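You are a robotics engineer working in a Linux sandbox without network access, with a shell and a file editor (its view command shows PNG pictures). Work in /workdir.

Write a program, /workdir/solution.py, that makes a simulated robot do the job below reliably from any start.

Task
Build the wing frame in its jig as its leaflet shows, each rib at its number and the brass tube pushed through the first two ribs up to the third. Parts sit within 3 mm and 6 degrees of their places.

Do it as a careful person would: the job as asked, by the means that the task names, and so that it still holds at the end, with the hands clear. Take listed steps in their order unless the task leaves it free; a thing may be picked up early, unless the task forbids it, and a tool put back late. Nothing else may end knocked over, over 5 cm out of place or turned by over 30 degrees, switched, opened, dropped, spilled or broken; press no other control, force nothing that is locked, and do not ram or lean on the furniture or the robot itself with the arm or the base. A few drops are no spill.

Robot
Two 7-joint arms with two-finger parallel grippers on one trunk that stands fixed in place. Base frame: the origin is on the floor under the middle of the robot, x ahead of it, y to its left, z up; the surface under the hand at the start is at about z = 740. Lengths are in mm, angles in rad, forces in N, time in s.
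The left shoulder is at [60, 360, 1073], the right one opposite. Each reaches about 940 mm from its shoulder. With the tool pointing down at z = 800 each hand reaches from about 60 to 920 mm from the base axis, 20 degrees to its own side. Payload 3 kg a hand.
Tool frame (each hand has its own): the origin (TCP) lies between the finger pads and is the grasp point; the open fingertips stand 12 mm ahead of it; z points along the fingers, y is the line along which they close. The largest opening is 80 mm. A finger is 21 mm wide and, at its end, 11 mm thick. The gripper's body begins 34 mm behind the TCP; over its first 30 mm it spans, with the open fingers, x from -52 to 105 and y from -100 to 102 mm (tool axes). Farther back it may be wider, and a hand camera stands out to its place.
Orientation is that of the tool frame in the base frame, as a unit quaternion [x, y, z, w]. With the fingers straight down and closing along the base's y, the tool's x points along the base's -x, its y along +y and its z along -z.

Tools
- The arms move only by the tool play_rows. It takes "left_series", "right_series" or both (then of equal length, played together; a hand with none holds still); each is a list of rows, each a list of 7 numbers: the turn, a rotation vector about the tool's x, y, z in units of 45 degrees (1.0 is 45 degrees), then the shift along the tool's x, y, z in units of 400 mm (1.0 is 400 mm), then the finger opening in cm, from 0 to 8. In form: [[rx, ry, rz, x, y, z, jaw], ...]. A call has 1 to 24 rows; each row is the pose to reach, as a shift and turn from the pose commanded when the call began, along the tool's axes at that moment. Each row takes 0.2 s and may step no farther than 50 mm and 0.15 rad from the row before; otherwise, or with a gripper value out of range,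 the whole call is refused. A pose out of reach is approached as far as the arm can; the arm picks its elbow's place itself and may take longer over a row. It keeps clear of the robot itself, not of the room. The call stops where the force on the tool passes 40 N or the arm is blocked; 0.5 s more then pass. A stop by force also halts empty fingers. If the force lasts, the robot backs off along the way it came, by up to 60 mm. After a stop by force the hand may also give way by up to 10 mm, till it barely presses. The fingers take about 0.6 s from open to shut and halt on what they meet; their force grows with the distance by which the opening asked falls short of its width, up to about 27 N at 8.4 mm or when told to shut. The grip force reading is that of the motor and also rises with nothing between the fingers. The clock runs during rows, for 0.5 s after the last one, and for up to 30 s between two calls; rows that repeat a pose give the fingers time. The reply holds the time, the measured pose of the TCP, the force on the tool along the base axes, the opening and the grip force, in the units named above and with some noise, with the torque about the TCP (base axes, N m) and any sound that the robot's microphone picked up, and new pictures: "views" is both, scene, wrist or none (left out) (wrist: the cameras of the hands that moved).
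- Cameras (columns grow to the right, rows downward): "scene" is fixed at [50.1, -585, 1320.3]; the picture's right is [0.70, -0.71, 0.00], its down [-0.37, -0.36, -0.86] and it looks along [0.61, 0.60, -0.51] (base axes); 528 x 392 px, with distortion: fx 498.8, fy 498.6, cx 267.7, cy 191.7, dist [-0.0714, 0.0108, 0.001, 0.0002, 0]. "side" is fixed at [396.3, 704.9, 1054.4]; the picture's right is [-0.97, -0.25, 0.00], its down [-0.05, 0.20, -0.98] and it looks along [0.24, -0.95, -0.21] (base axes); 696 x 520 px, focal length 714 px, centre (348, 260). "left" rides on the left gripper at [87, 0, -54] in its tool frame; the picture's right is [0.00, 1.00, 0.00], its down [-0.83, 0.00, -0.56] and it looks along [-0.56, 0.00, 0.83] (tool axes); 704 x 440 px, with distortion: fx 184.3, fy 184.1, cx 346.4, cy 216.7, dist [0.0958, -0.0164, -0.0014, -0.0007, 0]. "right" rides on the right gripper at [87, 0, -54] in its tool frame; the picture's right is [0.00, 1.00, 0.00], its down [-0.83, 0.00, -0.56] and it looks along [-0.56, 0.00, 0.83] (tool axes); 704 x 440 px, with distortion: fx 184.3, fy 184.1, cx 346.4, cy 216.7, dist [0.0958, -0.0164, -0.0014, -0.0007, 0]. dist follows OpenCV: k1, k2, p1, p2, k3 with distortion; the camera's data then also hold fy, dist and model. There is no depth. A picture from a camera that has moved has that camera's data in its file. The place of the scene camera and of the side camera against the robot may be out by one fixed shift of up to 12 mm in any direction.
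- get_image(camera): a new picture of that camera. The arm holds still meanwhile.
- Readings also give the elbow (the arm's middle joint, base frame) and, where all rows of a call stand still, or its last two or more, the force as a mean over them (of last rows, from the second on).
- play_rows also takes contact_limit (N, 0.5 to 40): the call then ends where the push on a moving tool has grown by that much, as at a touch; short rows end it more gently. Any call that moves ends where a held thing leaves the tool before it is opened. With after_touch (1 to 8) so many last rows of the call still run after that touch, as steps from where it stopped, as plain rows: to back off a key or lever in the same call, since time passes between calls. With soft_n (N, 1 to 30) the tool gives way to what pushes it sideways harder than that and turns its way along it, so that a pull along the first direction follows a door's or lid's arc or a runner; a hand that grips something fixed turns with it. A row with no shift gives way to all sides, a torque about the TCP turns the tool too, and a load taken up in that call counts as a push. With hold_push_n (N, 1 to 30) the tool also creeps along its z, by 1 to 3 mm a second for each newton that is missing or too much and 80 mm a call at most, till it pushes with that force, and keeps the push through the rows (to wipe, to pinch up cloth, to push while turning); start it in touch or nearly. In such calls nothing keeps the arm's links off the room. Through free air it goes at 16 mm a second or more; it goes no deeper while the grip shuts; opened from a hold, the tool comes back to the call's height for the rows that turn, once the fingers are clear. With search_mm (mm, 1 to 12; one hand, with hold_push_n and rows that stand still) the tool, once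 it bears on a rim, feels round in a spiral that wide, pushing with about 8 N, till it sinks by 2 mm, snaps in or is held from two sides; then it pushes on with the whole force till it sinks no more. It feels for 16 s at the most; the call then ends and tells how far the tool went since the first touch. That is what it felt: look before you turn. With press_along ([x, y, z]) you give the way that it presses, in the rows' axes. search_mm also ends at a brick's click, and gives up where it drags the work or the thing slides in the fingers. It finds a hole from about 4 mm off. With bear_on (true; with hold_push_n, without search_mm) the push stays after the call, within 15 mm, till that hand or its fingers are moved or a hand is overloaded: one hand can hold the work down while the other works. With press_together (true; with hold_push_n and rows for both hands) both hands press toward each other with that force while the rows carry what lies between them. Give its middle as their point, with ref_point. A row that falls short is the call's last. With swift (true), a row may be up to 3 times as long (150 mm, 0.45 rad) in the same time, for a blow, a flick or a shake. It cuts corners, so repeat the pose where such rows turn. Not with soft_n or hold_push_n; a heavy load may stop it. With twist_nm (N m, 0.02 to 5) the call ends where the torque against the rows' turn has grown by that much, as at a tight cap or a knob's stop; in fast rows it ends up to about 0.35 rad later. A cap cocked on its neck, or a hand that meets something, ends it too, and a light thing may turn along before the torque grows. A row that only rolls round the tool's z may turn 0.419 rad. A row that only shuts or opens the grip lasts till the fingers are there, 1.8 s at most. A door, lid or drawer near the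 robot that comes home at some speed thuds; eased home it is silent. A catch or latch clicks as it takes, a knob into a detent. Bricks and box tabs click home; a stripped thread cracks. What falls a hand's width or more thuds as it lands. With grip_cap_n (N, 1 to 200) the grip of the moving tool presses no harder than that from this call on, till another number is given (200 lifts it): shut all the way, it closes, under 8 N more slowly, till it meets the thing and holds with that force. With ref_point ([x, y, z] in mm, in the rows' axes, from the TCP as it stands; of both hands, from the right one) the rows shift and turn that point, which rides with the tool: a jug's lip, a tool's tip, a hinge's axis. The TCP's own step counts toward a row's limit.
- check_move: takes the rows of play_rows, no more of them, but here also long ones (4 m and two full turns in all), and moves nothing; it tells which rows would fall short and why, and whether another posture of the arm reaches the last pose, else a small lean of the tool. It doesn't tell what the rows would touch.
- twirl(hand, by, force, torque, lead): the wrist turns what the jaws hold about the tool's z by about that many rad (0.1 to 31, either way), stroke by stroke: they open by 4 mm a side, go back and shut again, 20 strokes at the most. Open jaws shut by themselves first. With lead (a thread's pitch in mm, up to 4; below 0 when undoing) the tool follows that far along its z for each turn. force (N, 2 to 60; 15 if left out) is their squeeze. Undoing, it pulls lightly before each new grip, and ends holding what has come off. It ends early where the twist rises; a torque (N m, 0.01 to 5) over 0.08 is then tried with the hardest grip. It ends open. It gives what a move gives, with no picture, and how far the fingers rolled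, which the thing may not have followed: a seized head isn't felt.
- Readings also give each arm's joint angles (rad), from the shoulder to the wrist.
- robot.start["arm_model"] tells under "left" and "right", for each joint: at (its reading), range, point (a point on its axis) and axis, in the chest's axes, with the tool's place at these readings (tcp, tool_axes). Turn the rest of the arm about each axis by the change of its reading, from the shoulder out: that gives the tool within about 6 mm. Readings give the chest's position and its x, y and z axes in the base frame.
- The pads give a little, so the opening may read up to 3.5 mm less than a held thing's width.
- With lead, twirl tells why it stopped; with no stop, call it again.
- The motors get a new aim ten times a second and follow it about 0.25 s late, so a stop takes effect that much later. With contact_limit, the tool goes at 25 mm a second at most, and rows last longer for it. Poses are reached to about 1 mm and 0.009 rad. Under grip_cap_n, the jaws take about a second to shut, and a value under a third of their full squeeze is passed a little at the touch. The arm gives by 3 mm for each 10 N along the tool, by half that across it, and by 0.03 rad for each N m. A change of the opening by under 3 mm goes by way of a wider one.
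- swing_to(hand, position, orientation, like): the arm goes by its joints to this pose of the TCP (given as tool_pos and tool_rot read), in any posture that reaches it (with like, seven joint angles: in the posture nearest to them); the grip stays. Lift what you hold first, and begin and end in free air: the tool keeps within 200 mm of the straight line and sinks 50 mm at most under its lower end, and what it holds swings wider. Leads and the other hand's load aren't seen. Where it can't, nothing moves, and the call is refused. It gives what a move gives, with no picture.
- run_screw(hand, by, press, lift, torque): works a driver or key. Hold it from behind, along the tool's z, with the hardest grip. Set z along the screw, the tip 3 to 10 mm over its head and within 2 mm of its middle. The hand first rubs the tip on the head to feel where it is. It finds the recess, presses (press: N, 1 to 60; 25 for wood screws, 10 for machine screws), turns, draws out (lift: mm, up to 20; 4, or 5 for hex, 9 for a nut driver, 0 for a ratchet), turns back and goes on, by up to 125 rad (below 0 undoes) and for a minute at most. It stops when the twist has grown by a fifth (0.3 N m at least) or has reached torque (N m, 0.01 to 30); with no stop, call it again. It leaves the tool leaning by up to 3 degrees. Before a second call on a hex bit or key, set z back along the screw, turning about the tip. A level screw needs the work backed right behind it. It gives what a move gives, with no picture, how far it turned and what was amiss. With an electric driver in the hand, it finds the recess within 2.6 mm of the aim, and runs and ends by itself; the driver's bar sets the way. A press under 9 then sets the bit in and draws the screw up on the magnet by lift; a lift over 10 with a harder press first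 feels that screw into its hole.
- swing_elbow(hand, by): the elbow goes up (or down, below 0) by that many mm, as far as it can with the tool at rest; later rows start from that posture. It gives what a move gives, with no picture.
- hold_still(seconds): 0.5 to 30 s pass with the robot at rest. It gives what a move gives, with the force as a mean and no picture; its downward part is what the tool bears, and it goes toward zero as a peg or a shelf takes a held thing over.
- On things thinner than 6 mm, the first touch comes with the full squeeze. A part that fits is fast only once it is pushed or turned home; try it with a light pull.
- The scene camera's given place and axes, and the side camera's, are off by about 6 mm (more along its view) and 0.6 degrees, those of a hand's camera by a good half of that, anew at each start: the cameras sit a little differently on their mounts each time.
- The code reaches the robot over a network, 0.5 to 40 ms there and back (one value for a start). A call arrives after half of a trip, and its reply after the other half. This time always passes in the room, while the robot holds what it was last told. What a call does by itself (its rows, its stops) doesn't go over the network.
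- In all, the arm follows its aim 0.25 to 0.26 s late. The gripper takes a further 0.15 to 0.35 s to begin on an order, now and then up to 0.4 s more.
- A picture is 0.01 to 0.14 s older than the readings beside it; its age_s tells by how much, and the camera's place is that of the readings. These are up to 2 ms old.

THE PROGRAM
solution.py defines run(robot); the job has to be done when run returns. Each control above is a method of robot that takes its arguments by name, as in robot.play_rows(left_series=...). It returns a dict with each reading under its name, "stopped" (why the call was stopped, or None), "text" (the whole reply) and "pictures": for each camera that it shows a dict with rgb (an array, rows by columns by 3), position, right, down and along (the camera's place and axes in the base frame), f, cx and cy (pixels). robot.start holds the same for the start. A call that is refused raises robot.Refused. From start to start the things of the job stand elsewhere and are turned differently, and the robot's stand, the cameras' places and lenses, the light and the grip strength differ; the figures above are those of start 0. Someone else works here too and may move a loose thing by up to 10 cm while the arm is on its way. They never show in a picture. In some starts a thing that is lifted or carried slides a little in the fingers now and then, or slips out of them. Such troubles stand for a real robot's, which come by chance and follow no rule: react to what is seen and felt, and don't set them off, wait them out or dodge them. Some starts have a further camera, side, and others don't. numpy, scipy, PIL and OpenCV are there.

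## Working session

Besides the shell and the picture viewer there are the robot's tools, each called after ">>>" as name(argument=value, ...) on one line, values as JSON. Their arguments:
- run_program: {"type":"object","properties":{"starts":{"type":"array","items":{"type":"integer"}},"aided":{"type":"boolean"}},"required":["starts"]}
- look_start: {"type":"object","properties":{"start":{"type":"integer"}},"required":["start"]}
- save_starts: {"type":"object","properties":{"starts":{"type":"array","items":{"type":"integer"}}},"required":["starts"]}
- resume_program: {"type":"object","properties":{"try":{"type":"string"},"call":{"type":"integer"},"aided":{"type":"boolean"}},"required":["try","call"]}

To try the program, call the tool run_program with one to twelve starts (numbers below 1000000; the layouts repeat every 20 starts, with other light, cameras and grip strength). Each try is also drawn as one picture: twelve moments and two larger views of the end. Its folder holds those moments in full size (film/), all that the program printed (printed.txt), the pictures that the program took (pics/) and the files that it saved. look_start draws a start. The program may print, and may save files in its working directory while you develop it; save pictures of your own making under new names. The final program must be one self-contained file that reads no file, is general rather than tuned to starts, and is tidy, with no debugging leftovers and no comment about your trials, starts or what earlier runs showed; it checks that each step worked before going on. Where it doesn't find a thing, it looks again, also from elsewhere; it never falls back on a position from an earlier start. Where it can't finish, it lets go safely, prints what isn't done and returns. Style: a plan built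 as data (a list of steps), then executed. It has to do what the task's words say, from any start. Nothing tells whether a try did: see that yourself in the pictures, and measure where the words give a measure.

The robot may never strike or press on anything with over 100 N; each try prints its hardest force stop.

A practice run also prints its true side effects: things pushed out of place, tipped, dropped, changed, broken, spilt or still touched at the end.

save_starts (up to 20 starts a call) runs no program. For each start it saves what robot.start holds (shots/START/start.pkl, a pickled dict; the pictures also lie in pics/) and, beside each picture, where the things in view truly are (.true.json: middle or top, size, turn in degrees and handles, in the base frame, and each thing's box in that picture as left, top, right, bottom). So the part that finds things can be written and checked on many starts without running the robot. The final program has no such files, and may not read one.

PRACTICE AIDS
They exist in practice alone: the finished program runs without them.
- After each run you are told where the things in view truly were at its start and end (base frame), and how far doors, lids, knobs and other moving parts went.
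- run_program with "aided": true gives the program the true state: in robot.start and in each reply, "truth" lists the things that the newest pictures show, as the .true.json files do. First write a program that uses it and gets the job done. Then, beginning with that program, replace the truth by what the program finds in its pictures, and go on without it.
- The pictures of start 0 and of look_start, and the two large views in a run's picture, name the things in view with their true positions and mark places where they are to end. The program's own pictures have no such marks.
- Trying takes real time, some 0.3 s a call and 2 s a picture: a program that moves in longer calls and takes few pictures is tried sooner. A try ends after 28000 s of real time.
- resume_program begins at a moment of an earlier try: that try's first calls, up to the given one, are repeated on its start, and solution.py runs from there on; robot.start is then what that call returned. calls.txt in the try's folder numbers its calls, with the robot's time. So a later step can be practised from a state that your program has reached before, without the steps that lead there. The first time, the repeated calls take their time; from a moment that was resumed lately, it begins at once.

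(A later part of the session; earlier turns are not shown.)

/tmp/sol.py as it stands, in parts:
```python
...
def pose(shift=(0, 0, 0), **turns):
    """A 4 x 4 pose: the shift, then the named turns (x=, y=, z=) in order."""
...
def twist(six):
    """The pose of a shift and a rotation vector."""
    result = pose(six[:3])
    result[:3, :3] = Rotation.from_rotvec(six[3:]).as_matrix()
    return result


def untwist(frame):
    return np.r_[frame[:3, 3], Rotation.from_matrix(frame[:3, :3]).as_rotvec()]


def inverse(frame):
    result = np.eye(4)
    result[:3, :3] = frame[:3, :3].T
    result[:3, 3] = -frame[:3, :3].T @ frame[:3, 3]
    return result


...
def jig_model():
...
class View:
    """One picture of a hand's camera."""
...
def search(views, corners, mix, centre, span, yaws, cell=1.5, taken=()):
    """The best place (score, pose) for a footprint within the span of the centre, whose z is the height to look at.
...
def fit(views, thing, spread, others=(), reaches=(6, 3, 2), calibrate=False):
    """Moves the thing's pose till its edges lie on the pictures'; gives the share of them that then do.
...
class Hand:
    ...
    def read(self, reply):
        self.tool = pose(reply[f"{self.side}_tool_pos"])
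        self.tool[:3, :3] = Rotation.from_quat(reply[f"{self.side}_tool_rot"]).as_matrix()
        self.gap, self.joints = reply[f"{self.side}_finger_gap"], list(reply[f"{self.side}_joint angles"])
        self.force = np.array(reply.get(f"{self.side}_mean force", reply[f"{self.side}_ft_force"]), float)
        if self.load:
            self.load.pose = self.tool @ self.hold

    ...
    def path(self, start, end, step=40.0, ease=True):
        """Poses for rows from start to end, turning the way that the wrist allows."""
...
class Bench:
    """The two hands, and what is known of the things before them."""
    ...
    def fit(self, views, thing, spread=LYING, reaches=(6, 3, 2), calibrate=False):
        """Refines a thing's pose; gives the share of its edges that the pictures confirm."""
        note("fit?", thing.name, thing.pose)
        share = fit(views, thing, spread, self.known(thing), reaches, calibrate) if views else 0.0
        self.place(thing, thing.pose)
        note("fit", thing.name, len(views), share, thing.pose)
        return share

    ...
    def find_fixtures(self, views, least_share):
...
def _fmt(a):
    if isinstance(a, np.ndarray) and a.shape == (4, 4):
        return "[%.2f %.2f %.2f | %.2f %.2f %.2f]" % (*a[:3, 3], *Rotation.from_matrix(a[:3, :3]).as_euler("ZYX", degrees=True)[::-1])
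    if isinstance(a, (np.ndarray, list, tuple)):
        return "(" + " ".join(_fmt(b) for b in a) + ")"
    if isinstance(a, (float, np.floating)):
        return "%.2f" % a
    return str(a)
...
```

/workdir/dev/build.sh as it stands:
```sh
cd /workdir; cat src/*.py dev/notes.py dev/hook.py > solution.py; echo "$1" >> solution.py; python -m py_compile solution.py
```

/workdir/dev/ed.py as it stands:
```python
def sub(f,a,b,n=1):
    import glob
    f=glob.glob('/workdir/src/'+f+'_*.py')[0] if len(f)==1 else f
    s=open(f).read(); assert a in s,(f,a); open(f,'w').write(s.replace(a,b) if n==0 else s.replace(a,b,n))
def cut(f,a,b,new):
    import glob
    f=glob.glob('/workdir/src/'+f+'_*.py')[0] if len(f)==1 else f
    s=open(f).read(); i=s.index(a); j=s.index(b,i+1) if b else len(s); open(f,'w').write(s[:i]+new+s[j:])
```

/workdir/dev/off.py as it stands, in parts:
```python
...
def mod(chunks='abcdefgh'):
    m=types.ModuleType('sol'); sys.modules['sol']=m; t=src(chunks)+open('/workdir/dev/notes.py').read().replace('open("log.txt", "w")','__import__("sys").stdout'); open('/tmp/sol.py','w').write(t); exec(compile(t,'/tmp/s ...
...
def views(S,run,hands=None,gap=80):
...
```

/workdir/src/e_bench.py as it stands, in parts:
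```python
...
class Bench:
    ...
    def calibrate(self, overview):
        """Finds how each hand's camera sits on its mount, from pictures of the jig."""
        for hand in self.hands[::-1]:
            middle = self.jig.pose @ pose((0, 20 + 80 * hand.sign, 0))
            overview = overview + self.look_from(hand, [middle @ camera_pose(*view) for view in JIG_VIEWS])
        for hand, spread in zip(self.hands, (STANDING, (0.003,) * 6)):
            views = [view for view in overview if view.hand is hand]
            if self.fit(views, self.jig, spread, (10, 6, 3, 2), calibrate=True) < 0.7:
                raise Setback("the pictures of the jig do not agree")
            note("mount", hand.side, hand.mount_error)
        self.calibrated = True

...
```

View /workdir/pics/sheet.png

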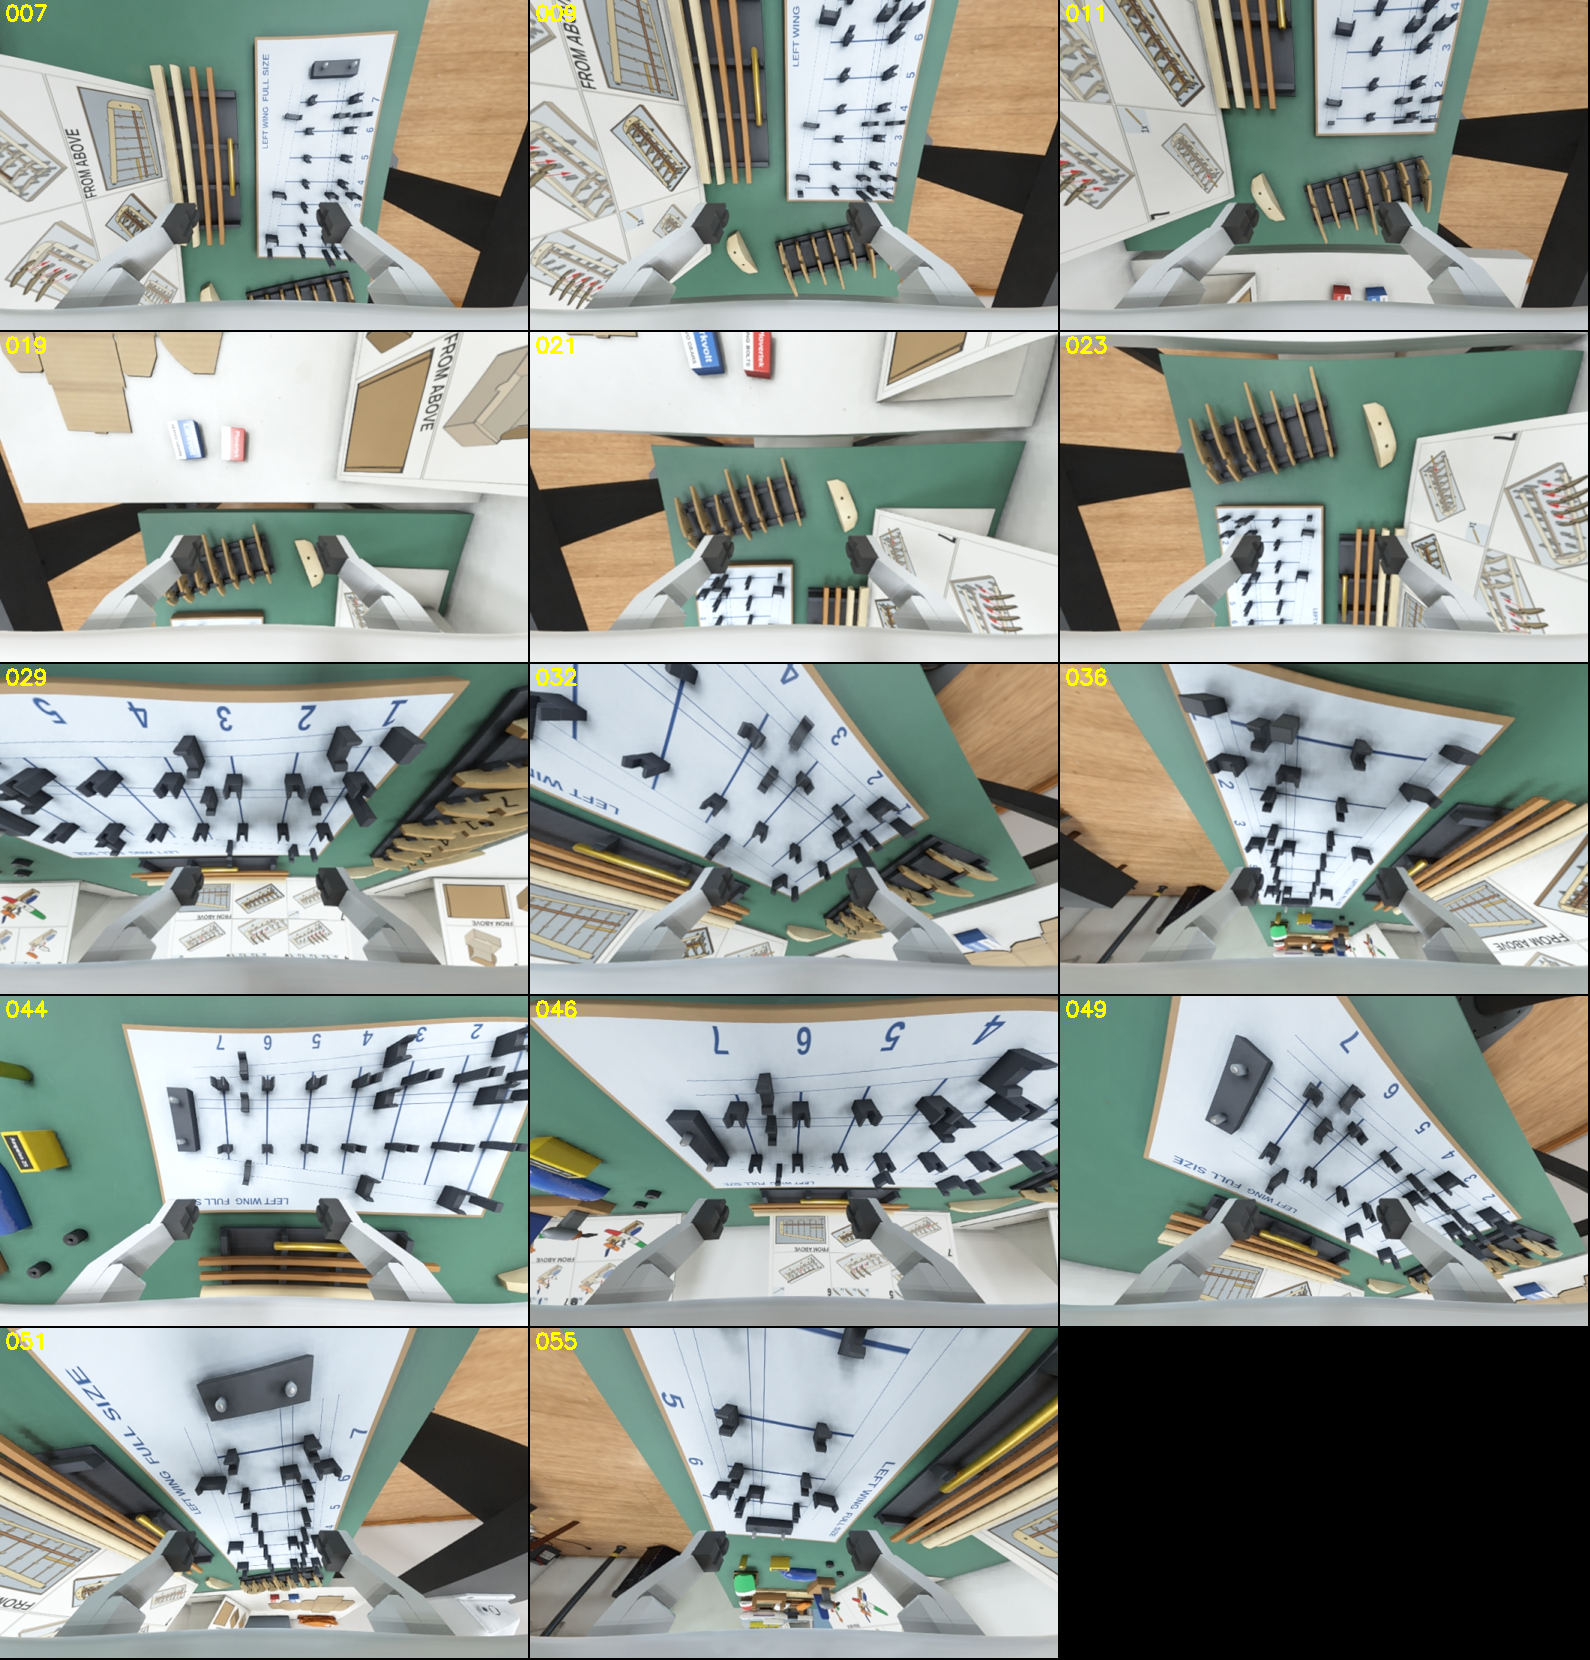

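```bash
cd /workdir; cat dev/off.py dev/layouts.py | head -90; grep -h ' mount ' runs/*/log.txt | cut -c1-100 | awk '{$1="";$2="";print}' | sort -u | tail -90 | column -c 200
```

```text
import sys,json,glob,os,pickle,types,time
import numpy as np, cv2
from PIL import Image
np.set_printoptions(precision=2,suppress=True,linewidth=170)
def src(chunks='abcde'):
    return ''.join(open(f).read() for f in sorted(glob.glob('/workdir/src/*.py')) if os.path.basename(f)[0] in chunks)
def mod(chunks='abcdefgh'):
    m=types.ModuleType('sol'); sys.modules['sol']=m; t=src(chunks)+open('/workdir/dev/notes.py').read().replace('open("log.txt", "w")','__import__("sys").stdout'); open('/tmp/sol.py','w').write(t); exec(compile(t,'/tmp/sol.py','exec'),m.__dict__); return m
MOUNT=None
def views(S,run,hands=None,gap=80):
    hands=hands or {s:types.SimpleNamespace(side=s,gap=gap,tool=None,mount_error=np.eye(4)) for s in ('left','right')}
    M=S.twist(np.array([87,0,-53.4,-0.467,-0.468,1.519])); out=[]
    for f in sorted(glob.glob(run+'/pics/*.png')):
        n=os.path.basename(f)[:-4]; side=n.split('_')[1]
        if side not in hands or n.startswith('000'): continue
        p=json.load(open(f[:-4]+'.json')); p['rgb']=np.array(Image.open(f).convert('RGB'))
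        G=S.pose(p['position']); G[:3,:3]=np.transpose([p['right'],p['down'],p['along']])
        hands[side].tool=G@S.inverse(M)
        v=S.View(hands[side],p); v.name=n; out.append(v)
    return out
def grid(ims,cols,f='/workdir/pics/sheet.png'):
    ims=[np.clip(i,0,255).astype(np.uint8) for i in ims]; h=max(i.shape[0] for i in ims); w=max(i.shape[1] for i in ims)
    ims=[np.pad(i,((0,h+2-i.shape[0]),(0,w+2-i.shape[1]),(0,0))) for i in ims]
    while len(ims)%cols: ims.append(0*ims[0])
    Image.fromarray(np.vstack([np.hstack(ims[i:i+cols]) for i in range(0,len(ims),cols)])).save(f)
def overlay(S,v,things,others=(),sc=2,mask=False):
    im=cv2.resize((255*(v.rgb/255.)**0.75).astype(np.uint8),None,fx=sc,fy=sc,interpolation=cv2.INTER_CUBIC)
    if mask:
        m=cv2.resize(v.clear,None,fx=sc,fy=sc,interpolation=cv2.INTER_NEAREST); im[m==0]=(im[m==0]*[1,.6,1]).astype(np.uint8)
    for t in things:
        smp=S.outline_samples(v,t,[o for o in others if o is not t]); p,px,n,g=S.find_edges(v,t,smp,2,False)
        uv=v.project(S.apply(t.pose,p)); g=g&(abs(np.sum((px-uv)*n,1))<1)
        for u,k in zip(uv,g): cv2.circle(im,tuple(np.round((u+.5)*sc-.5).astype(int)),1,(0,255,255) if k else (255,0,0),-1)
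    return im
from off import *
import re,ast
def truths():
    D={}
    for l in open('/workdir/all.txt'):
        if l.startswith('====='): cur=int(l.split()[1]);D[cur]={}
        else:
            m=re.match(r'\s+(.*?) (\[.*?\]) (\[.*?\]) (\S+) (\[.*\])',l)
            D[cur].setdefault(m[1],[]).append((np.array(ast.literal_eval(m[2])),float(m[4])))
    return D
D=truths()
class Rb: start={f'{s}_{k}':v for s in('left','right') for k,v in dict(tool_pos=[430,470 if s=='left' else -470,1010],tool_rot=[0,1,0,0],finger_gap=80,ft_force=[0,0,0],**{"joint angles":[0]*7}).items()}
ORD='first second third fourth fifth sixth seventh'.split(); SLOT={5:0,3:1,7:2,1:3,4:4,6:5,2:6}
def bench(S,n):
    pose=S.pose; d=D[n]; B=S.Bench(Rb); K=B.things
    c,y=d['wing jig'][0]; B.jig.pose=pose((c[0],c[1],754.2),z=y+90)
    jx,jy=(589,-170) if n==0 else c[:2]
    B.leaflet.pose=pose((jx+250,jy+90,740))
    c,y=d['balsa trailing edge'][0]; B.rack.pose=pose((c[0],c[1],740),z=y+90)@pose((-48,0,0))
    for nm,x in (('trailing edge',48),('leading edge',21),('lower spar',-2),('upper spar',-25)): K[nm].pose=B.rack.pose@pose((x,0,18),z=90)
    c,y=d['balsa tip block'][0]; K['tip block'].pose=pose((c[0],c[1],740),z=y+90)
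    c,y=d['brass joiner tube'][0]; y=y if y>0 else y+180; K['tube'].pose=pose(c,z=y,y=-12 if n in(8,13) else 0)
    for k in range(7):
        if ORD[k]+' rib' in d:
            c,y=d[ORD[k]+' rib'][0]; t=K[f'rib {k+1}']; mid=(t.shape.low+t.shape.high)[0]/2
            B.holder.pose=pose((c[0],c[1],740),z=y)@pose((-S.SLOTS[SLOT[k+1]],15.5-mid,0)); break
    for k in range(7): K[f'rib {k+1}'].pose=B.holder.pose@pose((S.SLOTS[SLOT[k+1]],-15.5,12),z=90)
    return B
_bench=bench
def bench(S,n):
    B=_bench(S,n); jx,jy=(589,-170) if n==0 else B.jig.pose[:2,3]
    B.mat=np.array([(x,y,740.) for x in (jx-132,998) for y in (-450,jy+413)]); return Bbash: column: command not found
```

```bash
cd /workdir; python - <<'E'
import glob,re,numpy as np
np.set_printoptions(precision=2,suppress=True,linewidth=170)
M={}
for f in sorted(glob.glob('runs/*/log.txt')):
    for l in open(f):
        m=re.search(r' mount (\w+) \[(.*)\]',l)
        if m: M[(int(f.split('start')[1].split('/')[0]),m[1])]=[float(x) for x in m[2].replace('|','').split()]
A=np.array(list(M.values())); print(len(A),A.std(0),abs(A).max(0))
for k,v in M.items():
    if np.linalg.norm(v[:3])>5: print(k,v)
E
cd dev; cat > t61.py <<'E'
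from off import *
S=mod('abcde')
V=views(S,'/workdir/runs/042_start9'); jig=S.jig_model()
R=[v for v in V if v.hand.side=='right']; L=[v for v in V if v.hand.side=='left']
for reaches in ((10,6,3,2),(10,10,6,6,3,2),(16,10,10,6,6,3,2)):
  for st in ((587.9,-229.3),(589,-220)):
    jig.pose=S.pose((*st,754.2)); R[0].hand.mount_error=np.eye(4); t=time.time()
    sh=S.fit(R,jig,S.STANDING,(),reaches,True); print(reaches,st,sh,S._fmt(jig.pose),S._fmt(R[0].hand.mount_error),time.time()-t)
E
python t61.py
```

```text
58 [2.22 2.04 4.1  0.25 0.21 0.18] [ 5.64  6.45 11.46  0.62  0.56  0.48]
(2, 'left') [2.33, -2.51, -7.09, -0.2, 0.22, -0.18]
(3, 'right') [0.31, 0.01, 5.49, -0.0, -0.02, -0.22]
(5, 'left') [0.08, 3.15, 5.63, 0.09, -0.14, 0.19]
(7, 'left') [0.6, -6.45, 0.96, 0.06, 0.39, -0.16]
(16, 'right') [1.31, 1.93, -6.72, 0.39, -0.16, 0.42]
(16, 'left') [-5.54, -1.5, -5.69, -0.42, 0.2, -0.2]
(21, 'left') [0.8, 4.86, -4.09, -0.11, 0.31, 0.11]
(28, 'right') [4.35, 0.23, 6.89, 0.03, -0.35, 0.02]
(36, 'right') [-0.9, 2.49, 4.49, -0.12, 0.04, 0.48]
(36, 'left') [1.14, 1.1, 5.67, -0.52, -0.1, 0.03]
(34, 'left') [1.12, 1.34, -11.46, 0.13, 0.39, 0.05]
(52, 'left') [5.64, 1.9, -10.07, -0.5, -0.07, 0.33]
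(61, 'right') [-2.12, 0.05, 5.18, -0.2, 0.08, -0.0]
(61, 'left') [-2.68, 0.66, -5.34, 0.03, 0.24, -0.12]
(68, 'right') [5.42, -0.37, 0.26, -0.08, 0.01, 0.1]
(74, 'left') [-2.86, -0.11, -8.53, -0.3, -0.15, -0.08]
(79, 'right') [0.04, -2.83, 4.98, 0.05, 0.08, 0.24]
(43, 'left') [3.08, 3.9, -2.8, 0.18, 0.16, 0.11]
(81, 'right') [4.08, 1.54, 6.17, -0.12, 0.19, -0.06]
(11, 'left') [-2.32, -3.04, -4.66, 0.21, 0.06, -0.26]
(10, 6, 3, 2) (587.9, -229.3) 0.5124190700412007 [590.62 -225.59 754.20 | -0.00 0.00 -0.03] [-1.27 2.11 5.54 | -0.12 -0.09 0.09] 0.8754656314849854
(10, 6, 3, 2) (589, -220) 0.5795266272189349 [591.45 -223.41 754.20 | 0.00 0.00 -0.06] [-1.47 4.08 6.86 | -0.05 -0.18 0.13] 0.8677554130554199
(10, 10, 6, 6, 3, 2) (587.9, -229.3) 0.6610833927298646 [589.47 -221.58 754.20 | 0.00 0.00 -0.00] [0.43 5.00 7.73 | -0.18 -0.10 0.19] 1.4091198444366455
(10, 10, 6, 6, 3, 2) (589, -220) 0.944245034697296 [588.07 -220.04 754.20 | -0.00 -0.00 0.01] [1.90 5.75 8.41 | -0.27 -0.06 0.24] 1.3200359344482422
(16, 10, 10, 6, 6, 3, 2) (587.9, -229.3) 0.9451743908265647 [588.07 -220.02 754.20 | -0.00 -0.00 0.02] [1.90 5.75 8.43 | -0.27 -0.06 0.24] 1.5780820846557617
(16, 10, 10, 6, 6, 3, 2) (589, -220) 0.9451743908265647 [588.07 -220.02 754.20 | -0.00 -0.00 0.02] [1.90 5.75 8.43 | -0.27 -0.06 0.24] 1.5687336921691895
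```

```bash
cd /workdir/dev; cat > t62.py <<'E'
from off import *
from layouts import Rb
import io,contextlib,re
S=mod('abcde'); S.note=lambda *a:None
rng=np.random.default_rng(int(sys.argv[1]))
def load(run):
    hands={s:types.SimpleNamespace(side=s,gap=80,tool=None,mount_error=np.eye(4)) for s in ('left','right')}
    M=S.twist(np.array([87,0,-53.4,-0.467,-0.468,1.519])); out=[]
    for f in sorted(glob.glob(run+'/pics/0[0-5]*.png')):
        n=os.path.basename(f)[:-4]; side=n.split('_')[1]
        if side not in hands or n.startswith('000'): continue
        p=json.load(open(f[:-4]+'.json')); p['rgb']=np.array(Image.open(f).convert('RGB'))
        G=S.pose(p['position']); G[:3,:3]=np.transpose([p['right'],p['down'],p['along']])
        hands[side].tool=G@S.inverse(M); out.append(S.View(hands[side],p))
    return hands,out
for run in sys.argv[2:]:
    run='/workdir/runs/'+run; hands,V=load(run)
    log=open(run+'/log.txt').read(); true={}
    for s in hands:
        v=[float(x) for x in re.search(r' mount %s \[(.*)\]'%s,log)[1].replace('|','').split()]
        true[s]=S.pose(v[:3],z=v[5],y=v[4],x=v[3])
    good=[v.given@true[v.hand.side] for v in V]
    for trial in range(4):
        err={s:S.twist(np.r_[rng.normal(0,1,3)*(4,4,7),np.radians(rng.normal(0,.4,3))]) for s in hands}
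        for v,g in zip(V,good): v.given=g@S.inverse(err[v.hand.side])
        for h in hands.values(): h.mount_error=np.eye(4)
        B=S.Bench(Rb); B.find_fixtures(V[:6],0.0); j0=B.jig.pose; res=[]
        for reaches in ((10,6,3,2),(16,10,10,6,6,3,2),(24,16,16,12,10,8,6,6,3,2)):
            B.jig.pose=j0; r=[]
            for h in hands.values(): h.mount_error=np.eye(4)
            for s,spread in (('right',S.STANDING),('left',(0.003,)*6)):
                r.append(B.fit([v for v in V if v.hand.side==s],B.jig,spread,reaches,True))
            res.append(np.array(r))
        print(run[-10:],S.untwist(err['right'])[:3].round(),S.untwist(err['left'])[:3].round(),(j0-B.jig.pose)[:2,3].round(),*res,flush=True)
E
(timeout 560 python t62.py 1 042_start2 042_start5 042_start14 041_start56 > /tmp/a.txt &  timeout 560 python t62.py 2 042_start7 042_start11 041_start74 041_start81 > /tmp/b.txt; wait); cat /tmp/a.txt /tmp/b.txt
```

```text
042_start2 [-2.  2.  3.] [1. 3. 2.] [-3. -3.] [0.97 0.93] [0.97 0.93] [0.97 0.93]
042_start2 [-3. -1.  0.] [-3. -1. -3.] [ 0. -0.] [0.97 0.93] [0.97 0.93] [0.97 0.93]
042_start2 [ 8. -4. -3.] [-11.  -8.  -1.] [11.  8.] [0.51 0.29] [0.51 0.31] [0.97 0.93]
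042_start2 [-0. -4. -1.] [-2. -7.  1.] [-1.  5.] [0.97 0.93] [0.97 0.93] [0.97 0.93]
042_start5 [ 4. -4.  6.] [2. 4. 2.] [-3.  6.] [0.96 0.9 ] [0.96 0.9 ] [0.96 0.9 ]
042_start5 [  1.   3. -12.] [ 0.  1. -7.] [3. 1.] [0.88 0.9 ] [0.96 0.9 ] [0.96 0.9 ]
042_start5 [-0. -2.  5.] [-3.  3.  2.] [-3.  2.] [0.96 0.9 ] [0.96 0.9 ] [0.96 0.9 ]
042_start5 [ 4.  1. -1.] [ 4.  3. -4.] [5. 0.] [0.96 0.9 ] [0.96 0.9 ] [0.96 0.9 ]
42_start14 [-1.  3.  9.] [ -1.   0. -10.] [-2. -2.] [0.97 0.93] [0.97 0.93] [0.97 0.93]
42_start14 [ 0.  0. -5.] [ 7. -0. -5.] [-2.  1.] [0.97 0.93] [0.97 0.93] [0.97 0.93]
42_start14 [-5.  2. -6.] [  6.  -6. -17.] [-5. -2.] [0.97 0.26] [0.97 0.93] [0.97 0.93]
42_start14 [ 0. -4. -8.] [-2.  1. -1.] [2. 5.] [0.97 0.93] [0.97 0.93] [0.97 0.93]
41_start56 [ 3. -2. -7.] [ 2. -2. -2.] [4. 2.] [0.96 0.91] [0.96 0.91] [0.96 0.91]
41_start56 [-3.  1.  5.] [ -5.   1. -15.] [ 0. -1.] [0.96 0.33] [0.96 0.91] [0.96 0.91]
41_start56 [-7.  3. -4.] [-2. -1. -1.] [-4. -4.] [0.91 0.91] [0.96 0.91] [0.96 0.91]
41_start56 [ -3.   0. -11.] [ 2.  1. -7.] [-2.  2.] [0.96 0.91] [0.96 0.91] [0.96 0.91]
042_start7 [-1.  3.  2.] [ 1. -2. -3.] [-0. -4.] [0.97 0.86] [0.97 0.86] [0.97 0.86]
042_start7 [ 1. -4.  6.] [-1. -3.  3.] [-1.  2.] [0.97 0.86] [0.97 0.86] [0.97 0.86]
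042_start7 [3. 1. 8.] [-4.  3. 14.] [ 1. -0.] [0.97 0.29] [0.97 0.86] [0.97 0.86]
042_start7 [-3. -4. -4.] [-1.  3. -8.] [-2.  6.] [0.66 0.67] [0.97 0.86] [0.97 0.86]
42_start11 [ 0.  4. 17.] [-7.  5.  7.] [-3. -7.] [0.35 0.29] [0.97 0.93] [0.97 0.93]
42_start11 [ -6. -10.   8.] [ 3. -1. -1.] [-6.  7.] [0.51 0.38] [0.97 0.92] [0.97 0.92]
42_start11 [ 1.  2. -2.] [-3.  2. -1.] [ 4. -2.] [0.97 0.92] [0.97 0.92] [0.97 0.92]
42_start11 [ 6. -3.  1.] [-3. -1. -6.] [5. 1.] [0.97 0.93] [0.97 0.93] [0.97 0.93]
41_start74 [2. 4. 5.] [-2. -3. -5.] [ 2. -0.] [0.97 0.9 ] [0.97 0.9 ] [0.97 0.9 ]
41_start74 [ 4. -1. -7.] [ 7. -4.  7.] [1. 4.] [0.49 0.59] [0.97 0.89] [0.97 0.89]
41_start74 [-2. -2. -9.] [-3. -0. -1.] [ 0. -1.] [0.97 0.89] [0.97 0.89] [0.97 0.89]
41_start74 [ 2. -4. -6.] [ 5. -3.  4.] [1. 5.] [0.97 0.86] [0.97 0.89] [0.97 0.89]
41_start81 [-6.  2. -6.] [-6.  3. -6.] [-4. -1.] [0.95 0.87] [0.95 0.91] [0.95 0.91]
41_start81 [-1. -8.  5.] [1. 3. 5.] [-1.  4.] [0.95 0.91] [0.95 0.91] [0.95 0.91]
41_start81 [  4.   2. -14.] [ 3.  1. -7.] [-0.  1.] [0.86 0.92] [0.95 0.91] [0.95 0.91]
41_start81 [ 3. -1.  4.] [ 3. -4. -6.] [ 3. -3.] [0.95 0.91] [0.95 0.91] [0.95 0.91]
```

```bash
cd /workdir/dev; cat > e2.py <<'E'
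from ed import *
sub('e','''            if self.fit(views, self.jig, spread, (10, 6, 3, 2), calibrate=True) < 0.7:''','''            if self.fit(views, self.jig, spread, (24, 16, 16, 12, 10, 8, 6, 6, 3, 2), calibrate=True) < 0.7:''')
E
PYTHONPATH=. python e2.py; cd ..; sh dev/build.sh ''
```

```text
(no output)
```

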